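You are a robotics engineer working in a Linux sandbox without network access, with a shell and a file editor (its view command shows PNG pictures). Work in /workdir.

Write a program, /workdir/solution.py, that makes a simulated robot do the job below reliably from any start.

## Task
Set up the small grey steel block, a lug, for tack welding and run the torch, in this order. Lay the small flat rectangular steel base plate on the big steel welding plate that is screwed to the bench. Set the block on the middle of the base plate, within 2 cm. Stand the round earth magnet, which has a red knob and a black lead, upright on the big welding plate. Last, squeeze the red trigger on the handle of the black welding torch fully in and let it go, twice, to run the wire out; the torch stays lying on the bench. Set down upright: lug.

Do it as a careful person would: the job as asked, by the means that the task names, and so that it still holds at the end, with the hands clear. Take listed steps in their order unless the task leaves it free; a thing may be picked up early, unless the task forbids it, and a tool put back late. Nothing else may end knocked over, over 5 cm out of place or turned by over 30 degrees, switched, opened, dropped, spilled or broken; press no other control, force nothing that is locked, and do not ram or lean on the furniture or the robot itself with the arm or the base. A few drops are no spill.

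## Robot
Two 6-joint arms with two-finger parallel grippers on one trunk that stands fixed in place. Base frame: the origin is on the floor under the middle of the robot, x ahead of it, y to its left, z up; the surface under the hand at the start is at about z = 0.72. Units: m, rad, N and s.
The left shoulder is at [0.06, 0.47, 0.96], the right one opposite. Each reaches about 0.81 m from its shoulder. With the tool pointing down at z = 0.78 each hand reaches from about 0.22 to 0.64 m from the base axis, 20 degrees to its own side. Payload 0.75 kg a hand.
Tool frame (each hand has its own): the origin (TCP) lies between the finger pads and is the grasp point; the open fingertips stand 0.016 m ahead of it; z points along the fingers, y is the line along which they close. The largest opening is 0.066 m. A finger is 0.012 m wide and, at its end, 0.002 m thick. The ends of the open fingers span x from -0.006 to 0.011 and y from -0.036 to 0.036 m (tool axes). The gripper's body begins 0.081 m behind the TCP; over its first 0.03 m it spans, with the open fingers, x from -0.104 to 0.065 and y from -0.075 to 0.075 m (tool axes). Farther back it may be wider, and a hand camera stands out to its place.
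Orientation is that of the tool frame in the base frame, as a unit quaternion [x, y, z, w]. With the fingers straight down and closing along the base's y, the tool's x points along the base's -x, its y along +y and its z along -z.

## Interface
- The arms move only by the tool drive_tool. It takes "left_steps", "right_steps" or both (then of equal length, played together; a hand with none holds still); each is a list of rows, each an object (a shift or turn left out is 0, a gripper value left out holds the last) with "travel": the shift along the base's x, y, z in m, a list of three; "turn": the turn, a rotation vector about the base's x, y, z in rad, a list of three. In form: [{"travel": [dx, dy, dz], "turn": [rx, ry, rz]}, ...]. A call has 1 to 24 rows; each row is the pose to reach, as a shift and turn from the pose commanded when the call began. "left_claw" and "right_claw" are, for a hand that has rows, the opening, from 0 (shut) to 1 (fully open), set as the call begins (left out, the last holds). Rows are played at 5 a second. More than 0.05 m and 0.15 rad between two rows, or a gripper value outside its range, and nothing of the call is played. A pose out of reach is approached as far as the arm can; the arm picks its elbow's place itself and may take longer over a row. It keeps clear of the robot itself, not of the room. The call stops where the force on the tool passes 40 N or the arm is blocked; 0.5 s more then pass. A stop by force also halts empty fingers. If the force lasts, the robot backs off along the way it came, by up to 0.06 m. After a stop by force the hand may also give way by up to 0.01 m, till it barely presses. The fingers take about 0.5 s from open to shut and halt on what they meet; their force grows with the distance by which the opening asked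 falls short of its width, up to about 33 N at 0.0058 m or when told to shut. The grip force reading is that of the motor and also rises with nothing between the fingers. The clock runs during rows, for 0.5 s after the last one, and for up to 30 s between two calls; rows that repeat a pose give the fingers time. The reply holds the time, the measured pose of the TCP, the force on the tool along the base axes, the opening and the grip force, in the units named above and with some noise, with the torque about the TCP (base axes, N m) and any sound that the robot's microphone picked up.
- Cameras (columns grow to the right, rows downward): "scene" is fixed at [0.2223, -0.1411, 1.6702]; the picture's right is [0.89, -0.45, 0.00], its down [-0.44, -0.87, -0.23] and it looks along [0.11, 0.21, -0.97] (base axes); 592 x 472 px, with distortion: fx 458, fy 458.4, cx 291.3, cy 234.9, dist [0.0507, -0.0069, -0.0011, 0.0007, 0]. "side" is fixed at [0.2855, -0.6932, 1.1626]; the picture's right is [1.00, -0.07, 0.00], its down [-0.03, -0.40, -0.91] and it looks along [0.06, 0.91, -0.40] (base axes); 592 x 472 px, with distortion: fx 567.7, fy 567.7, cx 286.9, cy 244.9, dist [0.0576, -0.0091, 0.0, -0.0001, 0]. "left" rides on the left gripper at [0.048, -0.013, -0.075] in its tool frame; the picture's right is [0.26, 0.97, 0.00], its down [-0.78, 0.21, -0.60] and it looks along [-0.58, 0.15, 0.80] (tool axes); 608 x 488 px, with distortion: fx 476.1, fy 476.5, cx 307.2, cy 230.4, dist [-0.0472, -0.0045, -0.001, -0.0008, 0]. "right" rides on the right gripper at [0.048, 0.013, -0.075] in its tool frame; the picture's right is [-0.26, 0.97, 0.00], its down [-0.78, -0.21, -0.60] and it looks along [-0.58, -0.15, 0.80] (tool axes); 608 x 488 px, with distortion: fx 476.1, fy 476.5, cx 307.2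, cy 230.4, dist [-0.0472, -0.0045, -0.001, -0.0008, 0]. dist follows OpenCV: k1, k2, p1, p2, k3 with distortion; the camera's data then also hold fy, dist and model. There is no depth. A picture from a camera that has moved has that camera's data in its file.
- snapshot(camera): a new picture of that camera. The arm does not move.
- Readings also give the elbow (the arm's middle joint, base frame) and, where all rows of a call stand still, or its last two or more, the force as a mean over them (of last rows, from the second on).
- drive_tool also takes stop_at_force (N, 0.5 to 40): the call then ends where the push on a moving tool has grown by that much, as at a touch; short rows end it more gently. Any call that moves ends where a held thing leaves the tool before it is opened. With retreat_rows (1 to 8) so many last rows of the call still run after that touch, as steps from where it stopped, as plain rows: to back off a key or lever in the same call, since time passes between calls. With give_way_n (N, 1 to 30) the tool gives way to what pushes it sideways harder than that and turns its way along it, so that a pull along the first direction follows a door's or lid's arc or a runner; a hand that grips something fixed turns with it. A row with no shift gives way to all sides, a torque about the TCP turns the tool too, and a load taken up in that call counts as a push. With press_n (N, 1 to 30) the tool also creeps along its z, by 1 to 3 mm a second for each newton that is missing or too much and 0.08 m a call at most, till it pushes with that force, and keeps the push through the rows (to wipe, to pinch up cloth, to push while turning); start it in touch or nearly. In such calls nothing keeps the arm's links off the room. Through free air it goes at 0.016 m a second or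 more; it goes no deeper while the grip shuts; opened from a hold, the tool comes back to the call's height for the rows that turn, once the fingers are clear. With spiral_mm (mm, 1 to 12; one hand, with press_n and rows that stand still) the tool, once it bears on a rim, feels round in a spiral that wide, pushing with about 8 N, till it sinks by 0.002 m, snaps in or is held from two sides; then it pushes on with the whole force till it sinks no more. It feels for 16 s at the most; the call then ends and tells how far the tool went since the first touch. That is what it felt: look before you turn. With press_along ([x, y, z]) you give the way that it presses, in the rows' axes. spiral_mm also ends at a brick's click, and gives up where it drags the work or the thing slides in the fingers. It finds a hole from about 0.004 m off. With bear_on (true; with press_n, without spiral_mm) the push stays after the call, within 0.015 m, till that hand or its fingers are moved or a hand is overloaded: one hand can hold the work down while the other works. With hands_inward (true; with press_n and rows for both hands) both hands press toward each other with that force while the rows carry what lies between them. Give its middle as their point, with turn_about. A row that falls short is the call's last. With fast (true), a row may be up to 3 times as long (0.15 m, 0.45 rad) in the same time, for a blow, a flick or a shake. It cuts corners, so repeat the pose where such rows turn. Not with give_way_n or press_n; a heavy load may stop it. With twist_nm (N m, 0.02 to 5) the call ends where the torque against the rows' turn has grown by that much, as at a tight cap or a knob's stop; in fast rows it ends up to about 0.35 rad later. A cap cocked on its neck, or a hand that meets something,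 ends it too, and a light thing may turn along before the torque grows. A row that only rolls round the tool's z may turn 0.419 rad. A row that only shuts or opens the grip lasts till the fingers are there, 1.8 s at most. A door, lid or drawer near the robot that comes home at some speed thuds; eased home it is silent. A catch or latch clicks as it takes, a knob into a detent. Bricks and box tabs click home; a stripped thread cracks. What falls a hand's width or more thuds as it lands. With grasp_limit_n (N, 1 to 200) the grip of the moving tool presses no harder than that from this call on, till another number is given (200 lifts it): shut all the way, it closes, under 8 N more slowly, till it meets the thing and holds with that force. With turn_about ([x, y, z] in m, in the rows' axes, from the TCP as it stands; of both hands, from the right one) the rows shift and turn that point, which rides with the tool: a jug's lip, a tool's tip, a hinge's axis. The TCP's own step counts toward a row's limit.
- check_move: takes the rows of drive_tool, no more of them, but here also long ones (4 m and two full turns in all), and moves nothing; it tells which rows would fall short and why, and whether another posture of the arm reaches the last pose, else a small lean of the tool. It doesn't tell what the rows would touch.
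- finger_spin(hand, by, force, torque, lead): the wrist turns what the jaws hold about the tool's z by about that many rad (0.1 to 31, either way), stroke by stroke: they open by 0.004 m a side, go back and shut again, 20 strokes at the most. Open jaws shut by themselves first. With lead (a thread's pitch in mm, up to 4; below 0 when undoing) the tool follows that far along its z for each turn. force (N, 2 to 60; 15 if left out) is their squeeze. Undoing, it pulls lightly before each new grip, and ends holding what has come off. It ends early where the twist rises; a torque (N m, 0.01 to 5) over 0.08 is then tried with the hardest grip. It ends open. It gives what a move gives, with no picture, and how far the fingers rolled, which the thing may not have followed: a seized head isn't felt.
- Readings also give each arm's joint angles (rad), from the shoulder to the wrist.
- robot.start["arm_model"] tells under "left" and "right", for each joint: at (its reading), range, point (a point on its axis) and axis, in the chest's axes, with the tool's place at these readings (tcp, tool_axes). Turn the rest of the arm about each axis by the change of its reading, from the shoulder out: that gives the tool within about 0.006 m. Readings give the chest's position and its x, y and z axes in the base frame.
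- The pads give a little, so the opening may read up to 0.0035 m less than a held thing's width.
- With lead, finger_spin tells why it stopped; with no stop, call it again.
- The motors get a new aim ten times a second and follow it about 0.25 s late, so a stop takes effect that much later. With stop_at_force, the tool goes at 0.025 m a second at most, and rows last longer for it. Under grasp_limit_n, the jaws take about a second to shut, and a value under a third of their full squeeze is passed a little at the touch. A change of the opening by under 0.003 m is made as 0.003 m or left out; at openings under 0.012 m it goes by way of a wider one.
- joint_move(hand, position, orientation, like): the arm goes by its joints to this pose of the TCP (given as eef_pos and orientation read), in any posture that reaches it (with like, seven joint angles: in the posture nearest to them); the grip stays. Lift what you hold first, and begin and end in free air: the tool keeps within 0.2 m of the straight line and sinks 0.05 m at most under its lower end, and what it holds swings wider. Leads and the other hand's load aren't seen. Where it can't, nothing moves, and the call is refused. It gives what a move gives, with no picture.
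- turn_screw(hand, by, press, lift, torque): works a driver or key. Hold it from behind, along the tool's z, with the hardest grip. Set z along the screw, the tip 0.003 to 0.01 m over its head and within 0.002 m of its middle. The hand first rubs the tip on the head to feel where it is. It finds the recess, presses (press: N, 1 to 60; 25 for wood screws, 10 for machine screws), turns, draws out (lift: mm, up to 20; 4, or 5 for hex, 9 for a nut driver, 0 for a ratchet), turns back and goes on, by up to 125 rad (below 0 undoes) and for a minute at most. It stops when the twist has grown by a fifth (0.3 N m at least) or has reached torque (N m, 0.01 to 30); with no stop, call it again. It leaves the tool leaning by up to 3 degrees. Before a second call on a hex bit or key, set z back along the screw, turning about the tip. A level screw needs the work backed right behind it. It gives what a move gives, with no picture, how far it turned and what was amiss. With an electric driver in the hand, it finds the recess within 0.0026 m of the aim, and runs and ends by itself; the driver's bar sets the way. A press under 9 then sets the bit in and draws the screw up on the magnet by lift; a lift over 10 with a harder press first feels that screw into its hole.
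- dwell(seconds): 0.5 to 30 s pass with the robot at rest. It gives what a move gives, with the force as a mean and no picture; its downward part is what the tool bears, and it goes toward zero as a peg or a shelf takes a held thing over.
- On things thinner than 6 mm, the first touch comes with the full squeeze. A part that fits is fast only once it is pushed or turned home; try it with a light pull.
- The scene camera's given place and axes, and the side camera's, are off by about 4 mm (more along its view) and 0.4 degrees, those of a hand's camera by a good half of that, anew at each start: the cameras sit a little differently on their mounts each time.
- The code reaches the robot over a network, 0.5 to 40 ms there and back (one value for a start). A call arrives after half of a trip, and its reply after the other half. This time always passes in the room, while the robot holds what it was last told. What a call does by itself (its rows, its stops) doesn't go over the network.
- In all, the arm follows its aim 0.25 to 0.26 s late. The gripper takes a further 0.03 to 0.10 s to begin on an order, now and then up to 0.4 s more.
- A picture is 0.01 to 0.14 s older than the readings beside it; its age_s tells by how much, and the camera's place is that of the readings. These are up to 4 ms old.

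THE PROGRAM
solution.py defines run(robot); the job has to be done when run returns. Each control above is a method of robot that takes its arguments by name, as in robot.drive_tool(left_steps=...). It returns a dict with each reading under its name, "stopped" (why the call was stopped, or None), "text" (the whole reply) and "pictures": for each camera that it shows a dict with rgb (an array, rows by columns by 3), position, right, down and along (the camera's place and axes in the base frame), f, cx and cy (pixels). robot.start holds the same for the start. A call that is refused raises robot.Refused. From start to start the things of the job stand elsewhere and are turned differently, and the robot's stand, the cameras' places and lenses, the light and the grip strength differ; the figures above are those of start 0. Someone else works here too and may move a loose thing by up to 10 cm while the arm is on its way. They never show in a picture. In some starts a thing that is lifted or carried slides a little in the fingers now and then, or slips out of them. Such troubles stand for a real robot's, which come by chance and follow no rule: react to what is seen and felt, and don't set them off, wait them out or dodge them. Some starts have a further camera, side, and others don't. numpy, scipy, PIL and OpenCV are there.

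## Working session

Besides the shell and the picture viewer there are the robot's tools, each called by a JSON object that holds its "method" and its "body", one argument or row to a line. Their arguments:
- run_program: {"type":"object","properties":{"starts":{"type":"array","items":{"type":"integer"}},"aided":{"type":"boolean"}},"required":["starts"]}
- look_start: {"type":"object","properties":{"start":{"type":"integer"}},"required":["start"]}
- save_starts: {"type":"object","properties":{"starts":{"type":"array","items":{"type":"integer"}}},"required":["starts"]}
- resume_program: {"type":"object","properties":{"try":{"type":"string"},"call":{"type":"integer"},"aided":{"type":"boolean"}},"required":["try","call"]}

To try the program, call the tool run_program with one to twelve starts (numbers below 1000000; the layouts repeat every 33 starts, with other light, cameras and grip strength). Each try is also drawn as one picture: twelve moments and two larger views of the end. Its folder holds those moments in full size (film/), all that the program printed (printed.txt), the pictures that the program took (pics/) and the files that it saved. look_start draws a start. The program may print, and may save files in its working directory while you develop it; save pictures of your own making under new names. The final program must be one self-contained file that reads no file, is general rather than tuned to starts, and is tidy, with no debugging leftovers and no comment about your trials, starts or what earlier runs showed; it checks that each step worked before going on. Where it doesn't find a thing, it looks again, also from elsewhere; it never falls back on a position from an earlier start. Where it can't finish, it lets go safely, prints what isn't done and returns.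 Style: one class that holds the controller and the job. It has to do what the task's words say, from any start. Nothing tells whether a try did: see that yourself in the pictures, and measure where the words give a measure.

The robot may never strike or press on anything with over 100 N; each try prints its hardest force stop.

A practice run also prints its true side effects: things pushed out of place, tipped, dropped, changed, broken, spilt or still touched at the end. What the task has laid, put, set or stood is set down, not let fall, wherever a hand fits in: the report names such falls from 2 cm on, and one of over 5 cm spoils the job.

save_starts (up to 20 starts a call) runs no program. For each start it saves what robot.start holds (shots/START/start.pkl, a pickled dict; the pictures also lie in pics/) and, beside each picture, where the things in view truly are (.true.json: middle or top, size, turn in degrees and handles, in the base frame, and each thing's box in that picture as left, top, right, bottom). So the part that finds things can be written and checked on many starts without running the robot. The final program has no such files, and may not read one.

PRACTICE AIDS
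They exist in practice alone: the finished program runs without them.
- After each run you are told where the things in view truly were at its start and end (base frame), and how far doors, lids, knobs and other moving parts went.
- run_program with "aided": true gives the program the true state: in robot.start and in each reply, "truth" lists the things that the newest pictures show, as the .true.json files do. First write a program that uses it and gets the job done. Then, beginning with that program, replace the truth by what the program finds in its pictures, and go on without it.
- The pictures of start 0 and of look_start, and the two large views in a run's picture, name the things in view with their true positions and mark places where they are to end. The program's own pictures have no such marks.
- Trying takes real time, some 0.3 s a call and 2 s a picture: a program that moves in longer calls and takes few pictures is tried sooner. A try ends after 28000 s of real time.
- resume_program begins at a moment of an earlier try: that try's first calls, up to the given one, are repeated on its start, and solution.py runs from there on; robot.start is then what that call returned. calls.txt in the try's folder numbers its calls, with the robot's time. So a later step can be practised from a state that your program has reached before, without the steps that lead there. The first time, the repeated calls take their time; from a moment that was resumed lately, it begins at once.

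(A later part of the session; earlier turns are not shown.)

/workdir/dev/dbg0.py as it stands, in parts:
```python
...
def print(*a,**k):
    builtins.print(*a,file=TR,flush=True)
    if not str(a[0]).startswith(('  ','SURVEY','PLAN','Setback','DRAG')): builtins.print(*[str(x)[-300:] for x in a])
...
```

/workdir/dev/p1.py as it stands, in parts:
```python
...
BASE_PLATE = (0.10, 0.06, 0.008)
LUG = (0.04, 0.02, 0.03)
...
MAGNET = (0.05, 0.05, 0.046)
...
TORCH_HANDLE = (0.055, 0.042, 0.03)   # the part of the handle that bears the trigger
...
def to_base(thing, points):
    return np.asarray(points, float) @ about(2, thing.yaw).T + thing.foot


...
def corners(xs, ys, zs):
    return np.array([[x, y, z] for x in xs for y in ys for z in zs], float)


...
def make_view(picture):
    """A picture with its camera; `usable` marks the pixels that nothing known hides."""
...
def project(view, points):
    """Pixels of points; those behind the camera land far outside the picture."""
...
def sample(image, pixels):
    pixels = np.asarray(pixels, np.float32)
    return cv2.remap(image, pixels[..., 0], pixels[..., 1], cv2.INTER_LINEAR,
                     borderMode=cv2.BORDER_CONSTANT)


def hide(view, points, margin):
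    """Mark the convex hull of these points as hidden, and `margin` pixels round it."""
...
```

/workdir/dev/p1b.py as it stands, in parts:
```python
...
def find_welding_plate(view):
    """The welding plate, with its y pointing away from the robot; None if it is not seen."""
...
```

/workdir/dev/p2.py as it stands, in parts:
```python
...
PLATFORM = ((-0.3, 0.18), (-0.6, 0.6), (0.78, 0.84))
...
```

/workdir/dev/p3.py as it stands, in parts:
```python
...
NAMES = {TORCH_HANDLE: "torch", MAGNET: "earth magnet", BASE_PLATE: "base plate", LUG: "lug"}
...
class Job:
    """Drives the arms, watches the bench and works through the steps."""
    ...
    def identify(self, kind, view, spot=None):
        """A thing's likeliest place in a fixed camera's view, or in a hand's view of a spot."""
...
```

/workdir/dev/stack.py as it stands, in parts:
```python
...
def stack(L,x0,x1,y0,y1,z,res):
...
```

View /tmp/a.png

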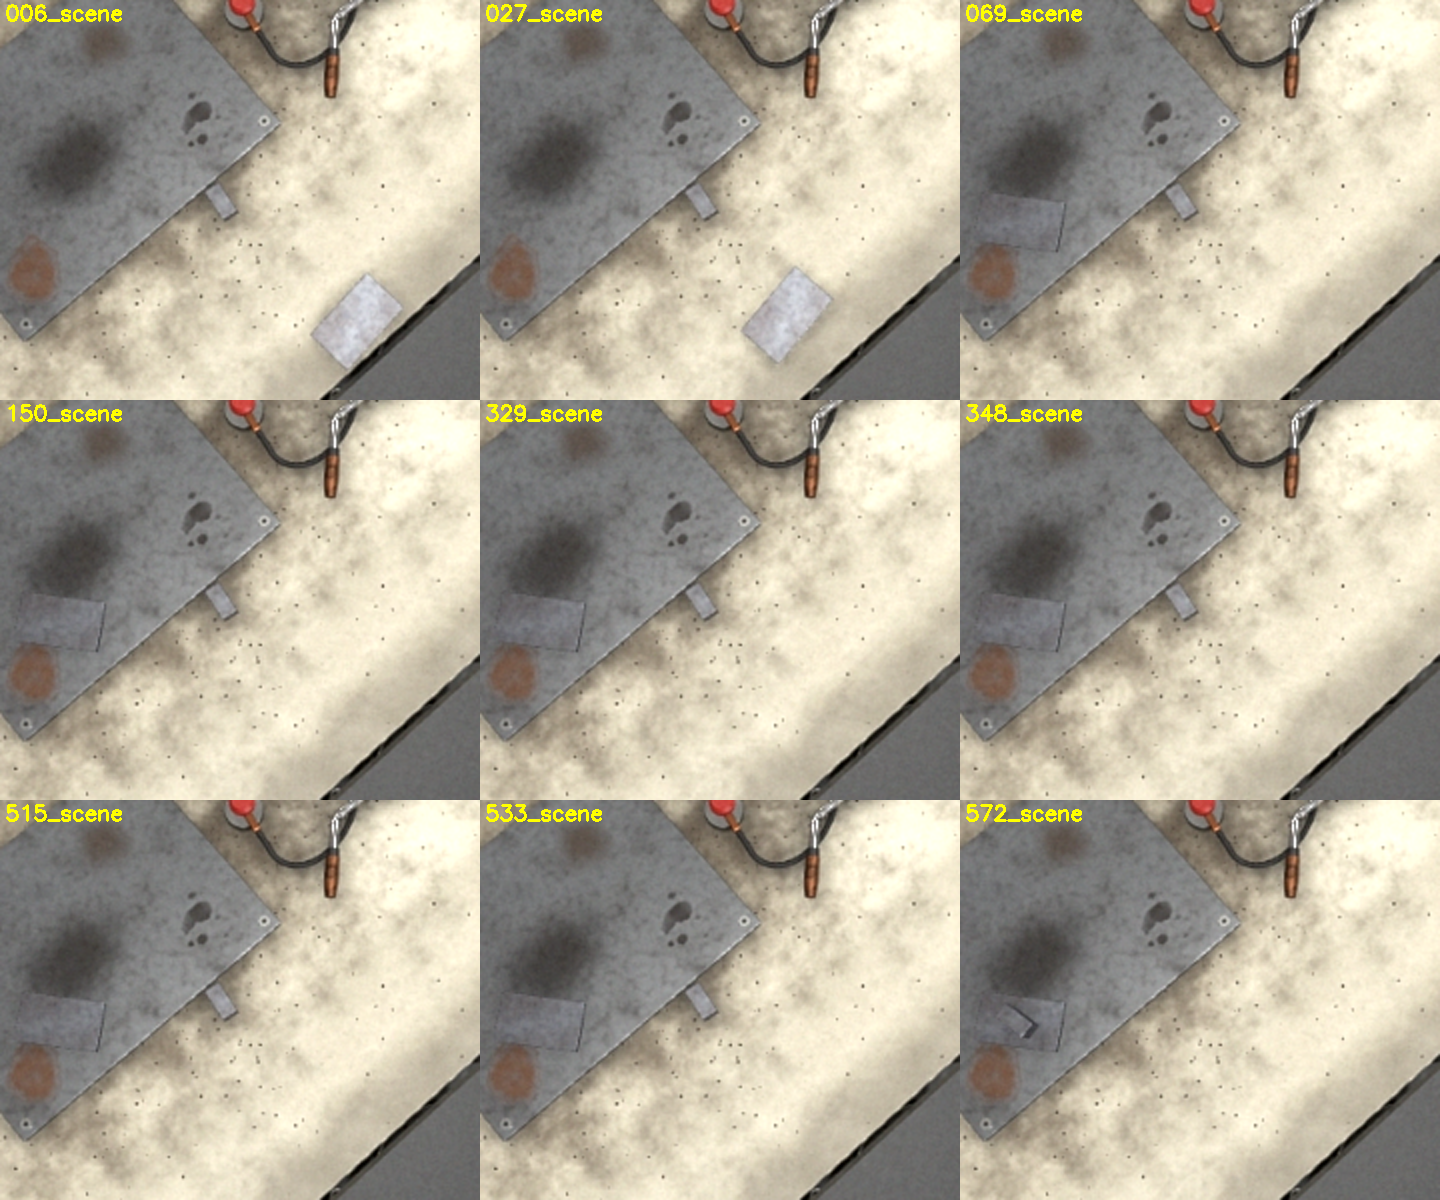

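View /tmp/b.png

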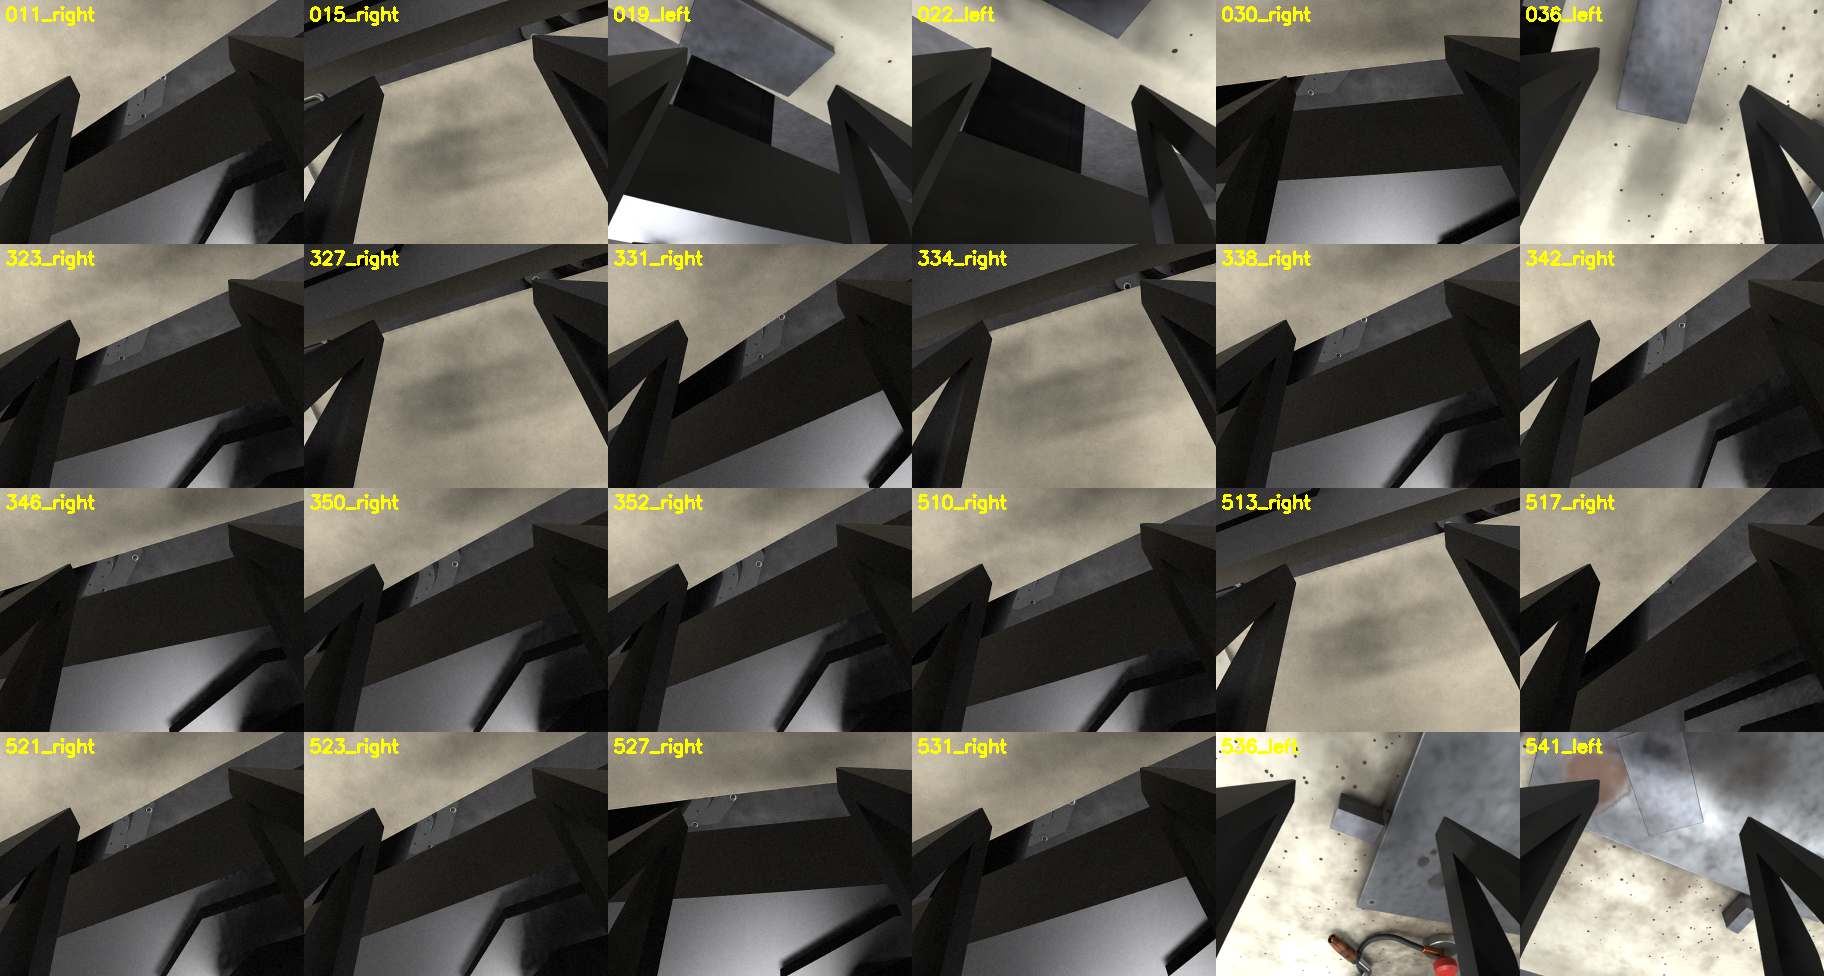

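```bash
cd /workdir; sed -n 60,420p dev/p1.py
```

```text
    """A thing whose foot has its middle at (xy, z) and whose length points along yaw."""
    return SimpleNamespace(foot=np.array([xy[0], xy[1], z], float), yaw=float(yaw), size=size)


def to_base(thing, points):
    return np.asarray(points, float) @ about(2, thing.yaw).T + thing.foot


def to_local(thing, points):
    return (np.asarray(points, float) - thing.foot) @ about(2, thing.yaw)


def corners(xs, ys, zs):
    return np.array([[x, y, z] for x in xs for y in ys for z in zs], float)


def nearest_first(points, near):
    return points[np.linalg.norm(points - near, axis=1).argsort()]


def top_face(size):
    return corners((-size[0] / 2, size[0] / 2), (-size[1] / 2, size[1] / 2), (size[2],))


def circles(*rings):
    """Points on level circles, each given as (radius, height)."""
    angle = np.linspace(0, 2 * np.pi, 36, endpoint=False)
    return np.vstack([np.c_[r * np.cos(angle), r * np.sin(angle), np.full(36, z)]
                      for r, z in rings])


def lies_over(support, foot, inset=0.0):
    return np.all(np.abs(to_local(support, foot)[:2]) < np.array(support.size[:2]) / 2 - inset)


def on_steel(thing):
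    return thing.foot[2] > BENCH_Z + 0.006


def fits_level(plate, thing):
    """Whether a thing's height fits its place; the base plate may also lie aslant on the rim."""
    if not on_steel(thing):
        return not lies_over(plate, thing.foot)
    spread = np.linspace(-0.47, 0.47, 5) if thing.size == BASE_PLATE else (0,)
    underside = to_base(thing, corners(spread, spread, (0,)) * thing.size)
    return any(lies_over(plate, point) for point in underside)


def mimics_corner(plate, thing):
    """Whether what seems to be the base plate may be no more than the welding plate's corner."""
    return (thing.size == BASE_PLATE and on_steel(thing)
            and np.all(np.abs(to_local(plate, thing.foot)[:2]) > (0.13, 0.08)))


def shows_by_lines(thing):
    """A lug that stands on steel has that steel's tint, and shows only by its edges."""
    return on_steel(thing) and thing.size in LUGS


def coloured_parts(thing):
    """The convex, evenly coloured parts by which a thing is seen: (colour, points)."""
    size = thing.size
    if size == MAGNET:
        return [("red", circles((0.016, 0.032), (0.016, 0.042), (0.012, 0.046)))]
    if size == MAGNET_FALLEN:
        knob = circles((0.012, -0.009), (0.016, -0.005), (0.016, 0.005), (0.012, 0.009))
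        return [("red", knob[:, ::-1] + 0.025 * UP)]
    if size == TORCH_HANDLE:
        return [("red", corners((-0.026, 0.026), (-0.0207, -0.0143), (0.012, 0.020))),
                ("teal", corners((-0.022, 0.028), (0.0, 0.010), (0.030,)))]
    top = top_face(size)
    if shows_by_lines(thing):
        return [("lines", top), ("lines", np.vstack([top, top * [1, 1, 0]]))]
    return [("any" if on_steel(thing) else "steel", top)]


# ---------------------------------------------------------------- pictures

def make_view(picture):
    """A picture with its camera; `usable` marks the pixels that nothing known hides."""
    axes = np.array([picture["right"], picture["down"], picture["along"]], float).T
    rgb = np.asarray(picture["rgb"], np.float32)
    usable = np.zeros(rgb.shape[:2], np.uint8)
    usable[3:-3, 3:-3] = 1
    matrix = np.array([[picture["f"], 0, picture["cx"]],
                       [0, picture.get("fy", picture["f"]), picture["cy"]], [0, 0, 1]], float)
    return SimpleNamespace(rgb=rgb, usable=usable, matrix=matrix,
                           dist=np.array(picture.get("dist", [0] * 5), float),
                           pos=np.array(picture["position"], float),
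                           rot=Rotation.from_matrix(axes).as_matrix())


def project(view, points):
    """Pixels of points; those behind the camera land far outside the picture."""
    local = (np.asarray(points, float) - view.pos) @ view.rot
    depth = np.maximum(local[..., 2], 0.002)
    x, y = local[..., 0] / depth, local[..., 1] / depth
    k1, k2, p1, p2, k3 = view.dist
    r2 = x * x + y * y
    near = np.minimum(r2, 1.5)
    gain = 1 + near * (k1 + near * (k2 + near * k3))
    inside = r2 < 1.5
    xd = x * gain + inside * (2 * p1 * x * y + p2 * (r2 + 2 * x * x))
    yd = y * gain + inside * (p1 * (r2 + 2 * y * y) + 2 * p2 * x * y)
    pixels = np.stack([xd, yd], -1) * np.diag(view.matrix)[:2] + view.matrix[:2, 2]
    return np.where(local[..., 2:] > 0.002, pixels, pixels + 1e4 * (np.abs(pixels) < 1e3))


def rays(view, pixels):
    """The directions in which these pixels look."""
    flat = cv2.undistortPoints(np.asarray(pixels, float).reshape(-1, 1, 2), view.matrix, view.dist)
    return np.c_[flat.reshape(-1, 2), np.ones(len(flat))] @ view.rot.T


def on_level(view, pixels, z):
    """The points at height z that these pixels show."""
    ways = rays(view, pixels)
    return view.pos + ways * ((z - view.pos[2]) / np.minimum(ways[:, 2:], -1e-3))


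def sample(image, pixels):
    pixels = np.asarray(pixels, np.float32)
    return cv2.remap(image, pixels[..., 0], pixels[..., 1], cv2.INTER_LINEAR,
                     borderMode=cv2.BORDER_CONSTANT)


def hide(view, points, margin):
    """Mark the convex hull of these points as hidden, and `margin` pixels round it."""
    ahead = (points - view.pos) @ view.rot[:, 2] > 0.004
    if ahead.sum() >= 3:
        pixels = np.clip(project(view, points[ahead]), -8000, 8000)
        hull = cv2.convexHull(pixels.round().astype(np.int32))
        cv2.fillConvexPoly(view.usable, hull, 0)
        cv2.polylines(view.usable, [hull], True, 0, 2 * margin + 1)


def tint(view, colour):
    """How strongly each pixel has this colour, whatever the brightness of the light.

    Steel is more violet than the bench, and the small parts more so than the welding plate.
    """
    r, g, b = np.log(cv2.GaussianBlur(view.rgb, (0, 0), 1.0) + 6).transpose(2, 0, 1)
    if colour == "steel":
        return b + 0.5 * r - 1.5 * g
    if colour == "red":
        return r - g - np.maximum(g - b, 0) * 1.3
    return np.minimum(g, b) - r


def edge_image(view, colour):
    """An image that is higher on a part of this colour than round it, with unbiased edges."""
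    r, g, b = cv2.GaussianBlur(view.rgb, (0, 0), 1.0).transpose(2, 0, 1)
    if colour == "steel":
        ratio = (b + 6) / ((r + g) / 2 + 6)
        bench = np.percentile(ratio[(g > np.median(g)) & (r < 1.25 * g)], 30)
        return b - bench * (r + g) / 2
    if colour == "red":
        return r - 1.6 * g + 0.5 * b
    if colour == "teal":
        return (g + b) / 2 - r
    if colour == "lines":
        return 100 * np.log((r + g + b) / 3 + 20)
    return -(r + g + b) / 3


def outline(view, points, closed=True):
    """Points along the outline of a convex part (or an open line), and their outward normals."""
    pixels = project(view, points)
    if closed:
        order = cv2.convexHull(pixels.astype(np.float32), returnPoints=False).ravel()
        pairs = zip(order, np.roll(order, -1))
    else:
        pairs = zip(range(len(points) - 1), range(1, len(points)))
    along, normals = [], []
    for i, j in pairs:
        side = pixels[j] - pixels[i]
        length = np.linalg.norm(side) + 1e-9
        normal = np.array([side[1], -side[0]]) / length
        normal *= np.sign(normal @ (pixels[i] - pixels.mean(0)))
        count = int(np.clip(length / 3, 1, 60))
        end = min(0.5, 4 / length)
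        along += [points[i] + (points[j] - points[i]) * t for t in np.linspace(end, 1 - end, count)]
        normals += [normal] * count
    return np.array(along), np.array(normals)


def moved_view(view, pivot, change):
    """The view with its camera shifted by change[:3] and turned about pivot by change[3:]."""
    turn = rotation(change[3:])
    return SimpleNamespace(**{**vars(view), "rot": turn @ view.rot,
                              "pos": pivot + change[:3] + turn @ (view.pos - pivot)})


def find_edges(view, image, pixels, normals, reach, either_way):
    """For each outline pixel: the distance along its normal to the best edge, and its strength."""
    steps = np.arange(-reach - 1, reach + 1.01, 0.5)
    line = pixels[:, None] + steps[:, None] * normals[:, None]
    tangent = normals[:, None, ::-1] * [1, -1]
    profile = sum(sample(image, line + k * tangent) for k in (-2, 0, 2)) / 3
    free = sample(view.usable, line) > 0
    fall = (profile[:, :-4] - profile[:, 4:]) * (free[:, :-4] & free[:, 4:])
    fall, steps = np.abs(fall) if either_way else fall, steps[2:-2]
    best = (fall * (1 - 0.3 * (steps / reach) ** 2))[:, 1:-1].argmax(1) + 1
    before, peak, after = (fall[np.arange(len(best)), best + k] for k in (-1, 0, 1))
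    fine = np.clip(0.5 * (before - after) / np.minimum(before - 2 * peak + after, -1e-6), -1, 1)
    return steps[best] + 0.5 * fine, peak, free[:, len(steps) // 2 + 2]


def fit_camera(view, parts, pivot, spread, reaches, closed=True):
    """Move the camera until the outlines of parts (colour, points) lie on edges of the picture.

    `spread` is the expected size of each of the six changes, `reaches` the search distances
    in pixels. Returns the change, and the share of the unhidden outline that lies on an edge.
    """
    images = {colour: edge_image(view, colour) for colour, _ in parts}
    change, share = np.zeros(6), 0.0
    for reach in reaches:
        now = moved_view(view, pivot, change)
        found = []
        for colour, shape in parts:
            points, normals = outline(now, shape, closed)
            pixels = project(now, points)
            offset, strength, seen = find_edges(view, images[colour], pixels, normals, reach,
                                                colour in ("any", "lines"))
            if seen.sum() >= 4:
                weight = np.clip(strength / max(np.percentile(strength[seen], 60), 1.0), 0, 1) ** 2
                clear = np.minimum(strength / 10, 1) if colour == "lines" else np.ones(len(seen))
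                goal = pixels + offset[:, None] * normals
                found.append(np.c_[points, normals, goal, weight, clear][seen])
        if not found:
            return change, 0.0
        points, normals, goal, rest = np.split(np.vstack(found), [3, 5, 7], axis=1)
        weight, clear = rest.T

        def misses(guess):
            return ((project(moved_view(view, pivot, guess), points) - goal) * normals).sum(1)

        for width in np.array([0.6, 0.4, 0.25, 0.25]) * reach:
            miss = misses(change)
            slope = np.stack([misses(change + step) - miss for step in np.eye(6) * 1e-5], 1) / 1e-5
            trust = weight / (1 + (miss / width) ** 2) ** 2 * min(1, 30 / len(miss)) / width
            normal = slope.T * trust @ slope + np.diag(1 / spread ** 2)
            change = change - np.linalg.solve(normal, slope.T * trust @ miss + change / spread ** 2)
        share = np.mean((np.abs(misses(change)) < 1.5) & (weight > 0.08)) * clear.mean()
    return change, share


def sharpness(view):
    """How sharp a line runs through each pixel, up to 1; soft shadows do not count."""
    light = np.log(cv2.GaussianBlur(view.rgb.mean(2), (0, 0), 1.0) + 20)
    slope = np.hypot(*np.gradient(light - cv2.GaussianBlur(light, (0, 0), 3.0)))
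    return np.minimum(slope / 0.012, 1)


def find_rectangles(view, like, radius, step, turns):
    """Places round a steel box, at its level, where its top may be, as (score, thing).

    The score, up to 1, tells how well the steel's tint falls across all four sides,
    or, for a lug on steel, how well sharp lines run along them.
    """
    size, centre = like.size, to_base(like, [0, 0, like.size[2]])
    if shows_by_lines(like):
        image, band, taps = sharpness(view) / 0.35, 3, ((-3, -0.5), (0, 1), (3, -0.5))
    else:
        image = tint(view, "steel") / (0.035 if on_steel(like) else 0.1)
        band = max(3, round(min(0.28 * size[1], 0.014) / step)) | 1
        taps = ((-(band + 1) / 2, 1), ((band + 1) / 2, -1))
    half = int((radius + 0.7 * size[0]) / step)
    axis = np.arange(-half, half + 1) * step
    grid = np.stack([*np.meshgrid(axis, axis), np.zeros((len(axis),) * 2)], -1)
    pixels = project(view, grid + centre)
    free = sample(np.float32(view.usable & (view.rgb.mean(2) > 16)), pixels)
    flat = np.dstack([sample(image, pixels) * free, free])
    long, short = size[0] / 2 / step, size[1] / 2 / step
    found = []
    for yaw in turns:
        warp = cv2.getRotationMatrix2D((half, half), np.degrees(yaw), 1)
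        turned = cv2.warpAffine(flat, warp, flat.shape[:2])
        sides = []
        for dim, (away, length) in enumerate([(short, long), (long, short)]):
            box = (int(1.7 * length) | 1, band)
            strip = cv2.blur(turned, box[::-1] if dim else box, borderType=cv2.BORDER_CONSTANT)
            mean = np.where(strip[..., 1] > 0.3, strip[..., 0] / (strip[..., 1] + 1e-6), np.nan)
            sides += [sum(weight * np.roll(mean, sign * round(away + offset), dim)
                          for offset, weight in taps) for sign in (-1, 1)]
        sides = np.clip(sides, -1, 0.9 + 0.1 * np.tanh(sides))
        seen = np.isfinite(sides).sum(0)
        score = (np.nan_to_num(sides).sum(0) / (0.5 * seen + 2)
                 + np.nan_to_num(sides, nan=1).min(0) * seen / 4) / 2
        score[(seen < 3) | (np.hypot(grid[..., 0], grid[..., 1]) > radius)] = 0
        peaks = (score == cv2.dilate(score, np.ones((9, 9)))) & (score > 0.25)
        for row, column in np.argwhere(peaks):
            xy = centre + about(2, yaw) @ grid[row, column]
            found.append((float(score[row, column]), thing_at(xy, like.foot[2], yaw, size)))
    return found


def red_outlines(view):
    """The pixels round each red patch."""
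    mask = ((tint(view, "red") > 0.5) & (view.usable > 0)).astype(np.uint8)
    contours = cv2.findContours(mask, cv2.RETR_EXTERNAL, cv2.CHAIN_APPROX_NONE)[0]
    return [contour[:, 0] for contour in contours if len(contour) >= 8]


def red_patches(view, z):
    """The red patches, taken as lying at height z, as things of their apparent size."""
    patches = []
    for pixels in red_outlines(view):
        centre, (a, b), angle = cv2.minAreaRect(np.float32(on_level(view, pixels, z)[:, :2] * 1000))
        patches.append(thing_at(np.array(centre) / 1000, z, np.radians(angle + 90 * (a < b)),
                                (max(a, b) / 1000, min(a, b) / 1000, 0)))
    return patches


def fit_thing(view, thing, pivot, spread, reaches):
    """Refine a thing's place. What tilt and height it seems to have is the camera's error.

    Returns the thing, that error (a turn about pivot and a rise), and the outline's share.
    """
    parts = [(colour, to_base(thing, points)) for colour, points in coloured_parts(thing)]
    change, share = fit_camera(view, parts, pivot, np.array(spread), reaches)
    turn = rotation(change[3:])
    swing = np.arctan2(turn[1, 0] - turn[0, 1], turn[0, 0] + turn[1, 1])
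    xy = pivot + about(2, -swing) @ (thing.foot - pivot - change[:3] * [1, 1, 0])
    fitted = thing_at(xy, thing.foot[2], thing.yaw - swing, thing.size)
    return fitted, about(2, -swing) @ turn, change[2], share
```

```bash
cd /workdir; cat runs/075_start558/pics/006_scene.json; ls dev; ls shots | wc -l; ls shots | tr '\n' ' '
```

```text
{"position": [0.2603, 0.0866, 1.7447], "right": [-0.6617, -0.7497, 0.0], "down": [-0.741, 0.654, -0.1524], "along": [0.1143, -0.1009, -0.9883], "f": 421.2, "cx": 291.3, "cy": 234.9, "fy": 421.5, "dist": [0.0507, -0.0069, -0.0011, 0.0007, 0], "model": "radial", "age_s": 0.114}ba.py
ba2.py
ba_m.pkl
ba_out.pkl
common.py
dbg0.py
dbgc.py
dbgf.py
dbgm.py
dbgr.py
dbgt.py
e1.py
e10.py
e11.py
e12.py
e13.py
e2.py
e3.py
e4.py
e5.py
e51.py
e52.py
e53.py
e54.py
e55.py
e56.py
e57.py
e59.py
e6.py
e7.py
e8.py
e9.py
ed.py
ex1.py
ex2.py
ex3.py
ex4.py
ex5.py
ex_base.py
ex_self.py
exp0.py
fing.pkl
fing.py
grip.py
gt.py
jt.py
jt2.py
jt3.py
jt4.py
kin.py
l1.py
l2.py
lint.py
lv.py
m1.py
m2.pkl
m2.py
m3.py
map0.npy
mont.py
mt.sh
old
old10
old11
old12
old2
old3
old4
old5
old6
old7
old8
old9
ov.py
ov2.py
p1.py
p1b.py
p2.py
p3.py
sb.sh
sc.py
st2.py
stack.py
summ.py
summ2.py
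t1.py
t10.py
t11.py
t12.py
t13.py
t14.py
t15.py
t16.py
t17.py
t18.py
t19.py
t2.py
t20.py
t21.py
t22.py
t23.py
t24.py
t25.py
t26.py
t27.py
t28.py
t29.py
t3.py
t30.py
t31.py
t32.py
t33.py
t34.out
t34.py
t35.pkl
t35.py
t36.py
t37.py
t38.py
t39.py
t4.py
t40.py
t41.py
t42.py
t43.py
t44.py
t45.py
t46.py
t5.py
t50.py
t51.py
t54.py
t58.py
t59.py
t6.py
t7.py
t8.py
t9.py
tr.py
v.png
v280.png
x1.py
x2.py
xv.py
40
0 1 10 100 1000 11 12 13 14 15 16 17 18 19 2 20 21 22 23 24 25 26 27 28 29 3 30 31 32 33 34 4 45 5 6 66 7 78 8 9 
```

```bash
cd /workdir/dev; cat > t60.py <<'E'
import sys, json, cv2, numpy as np
src=''.join(open(f).read() for f in ('p1.py','p1b.py','p2.py','p3.py')); exec(src)
def load(p):
    j=json.load(open(p+'.json')); j['rgb']=cv2.imread(p+'.png')[...,::-1].copy(); return make_view(j)
def fmt(t): return f'({t.foot[0]*1000:.0f},{t.foot[1]*1000:.0f},{t.foot[2]*1000:.0f}) {np.degrees(t.yaw):.0f} {t.size}'
_l=likeliest
def likeliest(found,least):
    global FOUND; FOUND=found; return _l(found,least)
d='../runs/075_start558/pics/'
for n,fail in (('006_scene',0),('069_scene',1),('329_scene',1),('533_scene',1),('007_side',0),('316_side',1)):
    J=Job.__new__(Job); J.things={}; J.failures=[(None,np.zeros(5))]*fail; J.done=set(); J.laid=np.zeros(3)
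    v=load(d+'006_scene'); hide(v,corners(*PLATFORM),2); J.plate=find_welding_plate(v)
    for k in (TORCH_HANDLE,MAGNET): J.things[k]=J.identify(k,v)
    v=load(d+n); hide(v,corners(*PLATFORM),2)
    for k in (BASE_PLATE,LUG):
        t=J.identify(k,v)
        if t: J.things[k]=t
        c=sorted(FOUND,key=lambda x:-x[0]); out=[]
        for s,x in c:
            if all(np.linalg.norm(x.foot-y.foot)>.03 for _,y in out): out.append((s,x))
        print(n,NAMES[k],t and fmt(t),'|',[(round(s,2),fmt(x)) for s,x in out[:3]])
print(fmt(J.plate))
E
python3 t60.py
```

```text
006_scene base plate (217,70,720) 98 (0.1, 0.06, 0.008) | [(np.float64(0.87), '(217,70,720) 98 (0.1, 0.06, 0.008)'), (np.float64(0.38), '(687,348,732) 0 (0.1, 0.06, 0.008)'), (np.float64(0.36), '(559,330,732) 112 (0.1, 0.06, 0.008)')]
006_scene lug None | [(0.45, '(426,100,720) 0 (0.04, 0.02, 0.03)'), (0.4, '(915,-15,720) 150 (0.04, 0.02, 0.03)'), (0.29, '(911,143,720) 45 (0.04, 0.02, 0.03)')]
069_scene base plate (539,259,732) 45 (0.1, 0.06, 0.008) | [(np.float64(0.83), '(539,259,732) 45 (0.1, 0.06, 0.008)'), (np.float64(0.63), '(506,262,732) 150 (0.1, 0.06, 0.008)'), (np.float64(0.47), '(484,360,732) 38 (0.1, 0.06, 0.008)')]
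069_scene lug None | [(np.float64(0.42), '(427,102,720) 165 (0.04, 0.02, 0.03)'), (np.float64(0.34), '(906,-34,720) 120 (0.04, 0.02, 0.03)'), (np.float64(0.32), '(905,100,720) 120 (0.04, 0.02, 0.03)')]
329_scene base plate (540,258,732) 38 (0.1, 0.06, 0.008) | [(np.float64(0.9), '(540,258,732) 38 (0.1, 0.06, 0.008)'), (np.float64(0.69), '(501,263,732) 142 (0.1, 0.06, 0.008)'), (np.float64(0.42), '(567,327,732) 120 (0.1, 0.06, 0.008)')]
329_scene lug None | [(np.float64(0.45), '(427,100,720) 150 (0.04, 0.02, 0.03)'), (np.float64(0.36), '(916,117,720) 135 (0.04, 0.02, 0.03)'), (np.float64(0.28), '(906,1,720) 60 (0.04, 0.02, 0.03)')]
533_scene base plate (539,259,732) 45 (0.1, 0.06, 0.008) | [(np.float64(0.88), '(539,259,732) 45 (0.1, 0.06, 0.008)'), (np.float64(0.61), '(503,264,732) 150 (0.1, 0.06, 0.008)'), (np.float64(0.47), '(702,32,732) 45 (0.1, 0.06, 0.008)')]
533_scene lug (428,99,720) 165 (0.04, 0.02, 0.03) | [(np.float64(0.5), '(428,99,720) 165 (0.04, 0.02, 0.03)'), (np.float64(0.33), '(905,-24,720) 60 (0.04, 0.02, 0.03)'), (np.float64(0.3), '(908,72,720) 90 (0.04, 0.02, 0.03)')]
007_side base plate None | [(np.float64(0.55), '(220,73,720) 98 (0.1, 0.06, 0.008)'), (np.float64(0.47), '(715,55,732) 60 (0.1, 0.06, 0.008)'), (np.float64(0.33), '(582,19,732) 142 (0.1, 0.06, 0.008)')]
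007_side lug (187,-414,720) 105 (0.04, 0.02, 0.03) | [(0.8, '(187,-414,720) 105 (0.04, 0.02, 0.03)'), (0.52, '(194,-375,720) 60 (0.04, 0.02, 0.03)'), (0.48, '(430,104,720) 0 (0.04, 0.02, 0.03)')]
316_side base plate (541,267,732) 38 (0.1, 0.06, 0.008) | [(np.float64(0.84), '(541,267,732) 38 (0.1, 0.06, 0.008)'), (np.float64(0.43), '(715,55,732) 60 (0.1, 0.06, 0.008)'), (np.float64(0.43), '(484,305,732) 135 (0.1, 0.06, 0.008)')]
316_side lug (183,-418,720) 120 (0.04, 0.03, 0.02) | [(np.float64(0.79), '(183,-418,720) 120 (0.04, 0.03, 0.02)'), (np.float64(0.71), '(192,-386,720) 45 (0.04, 0.02, 0.03)'), (np.float64(0.69), '(202,-354,720) 120 (0.03, 0.02, 0.04)')]
(607,182,720) 270 (0.4, 0.3, 0.012)
```

```bash
cd /workdir/dev; cat > t61.py <<'E'
import sys, json, cv2, glob, numpy as np
src=''.join(open(f).read() for f in ('p1.py','p1b.py','p2.py','p3.py')); exec(src)
def load(p):
    j=json.load(open(p+'.json')); j['rgb']=cv2.imread(p+'.png')[...,::-1].copy(); return make_view(j)
ims=[]
for r in ('075_start558','074_start530','074_start528','074_start540','075_start556','075_start544'):
    p=sorted(glob.glob(f'../runs/{r}/pics/*_scene.png'))[1][:-4]
    v=load(p); hide(v,corners(*PLATFORM),2); W=find_welding_plate(v)
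    xs=np.arange(-0.7,0.9,0.002); ys=np.arange(0.3,-0.6,-0.002)
    g=np.stack([*np.meshgrid(xs,ys),np.zeros((len(ys),len(xs)))],-1)
    im=sample(v.rgb,project(v,to_base(W,g)))[...,::-1].clip(0,255).astype(np.uint8).copy()
    for y,c in ((-0.40,(0,255,0)),(-0.42,(0,0,255))):
        row=int(round((0.3-y)/0.002)); im[row,::3]=c
    cv2.putText(im,r,(5,20),0,0.6,(0,255,255),2); ims.append(im)
cv2.imwrite('/tmp/a.png',np.vstack([np.hstack(ims[i:i+2]) for i in (0,2,4)]))
E
python3 t61.py
```

```text
(no output)
```

View /tmp/a.png

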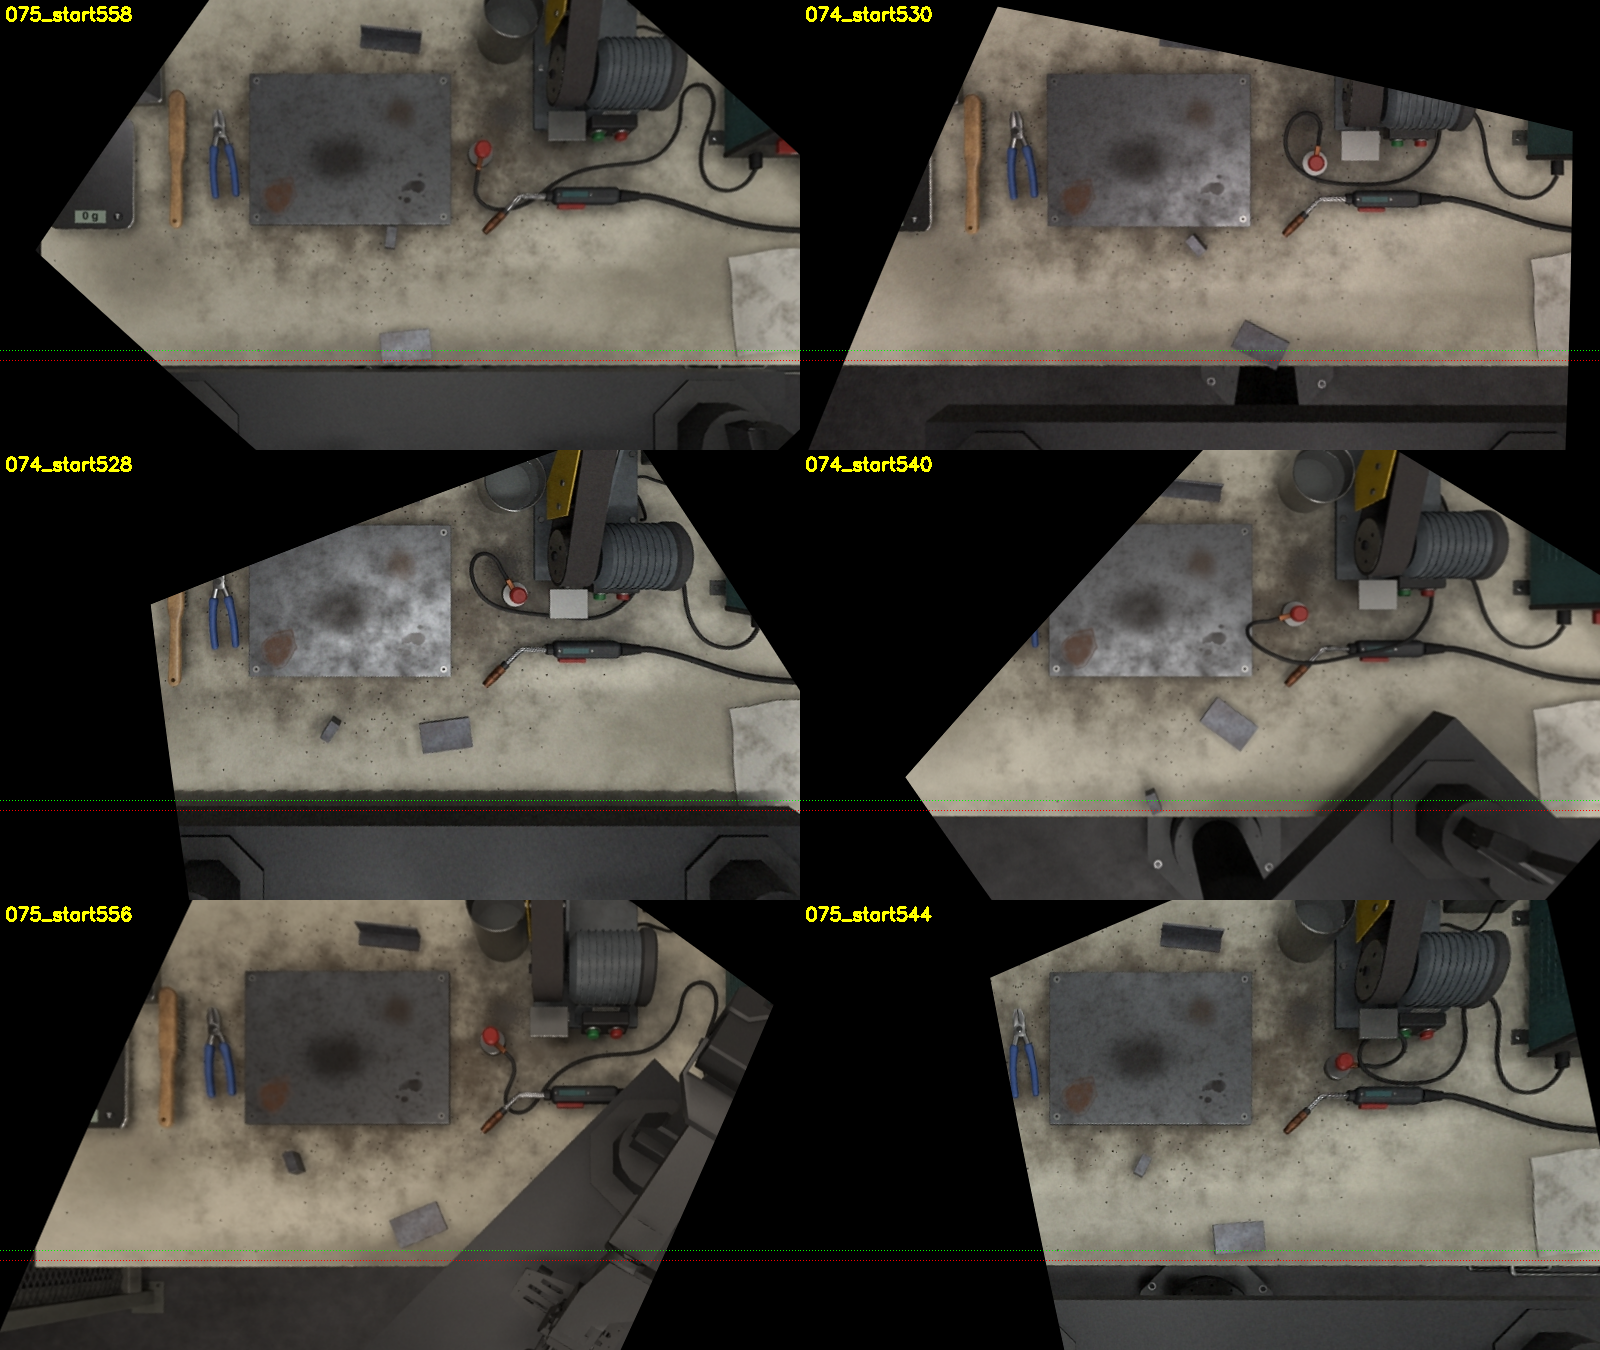

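```bash
cd /workdir; python3 - <<'E'
import cv2, numpy as np, glob, os
d='runs/075_start556/pics/'
names=[os.path.basename(p)[:-4] for p in sorted(glob.glob(d+'*.png'))][4:]
print(names)
ims=[]
for n in names[:48]:
    im=cv2.imread(d+n+'.png'); im=cv2.resize(cv2.convertScaleAbs(im,alpha=1.2),(228,183))
    cv2.putText(im,n,(5,16),0,0.5,(0,255,255),1); ims.append(im)
while len(ims)%8: ims.append(0*ims[0])
cv2.imwrite('/tmp/b.png',np.vstack([np.hstack(ims[i:i+8]) for i in range(0,len(ims),8)]))
E
```

```text
['014_scene', '017_right', '019_right', '051_scene', '056_right', '061_right', '065_right', '096_scene', '102_right', '103_right', '107_right', '110_right', '114_right', '139_scene', '145_right', '146_right', '149_right', '152_right', '154_right', '181_scene', '184_right', '185_right', '188_right', '190_right', '199_scene', '202_right', '203_right', '205_right', '207_right', '216_scene', '220_right', '221_right', '226_right', '228_right', '236_scene', '241_right', '242_right', '247_right', '249_right', '259_scene', '262_right', '263_right']
```

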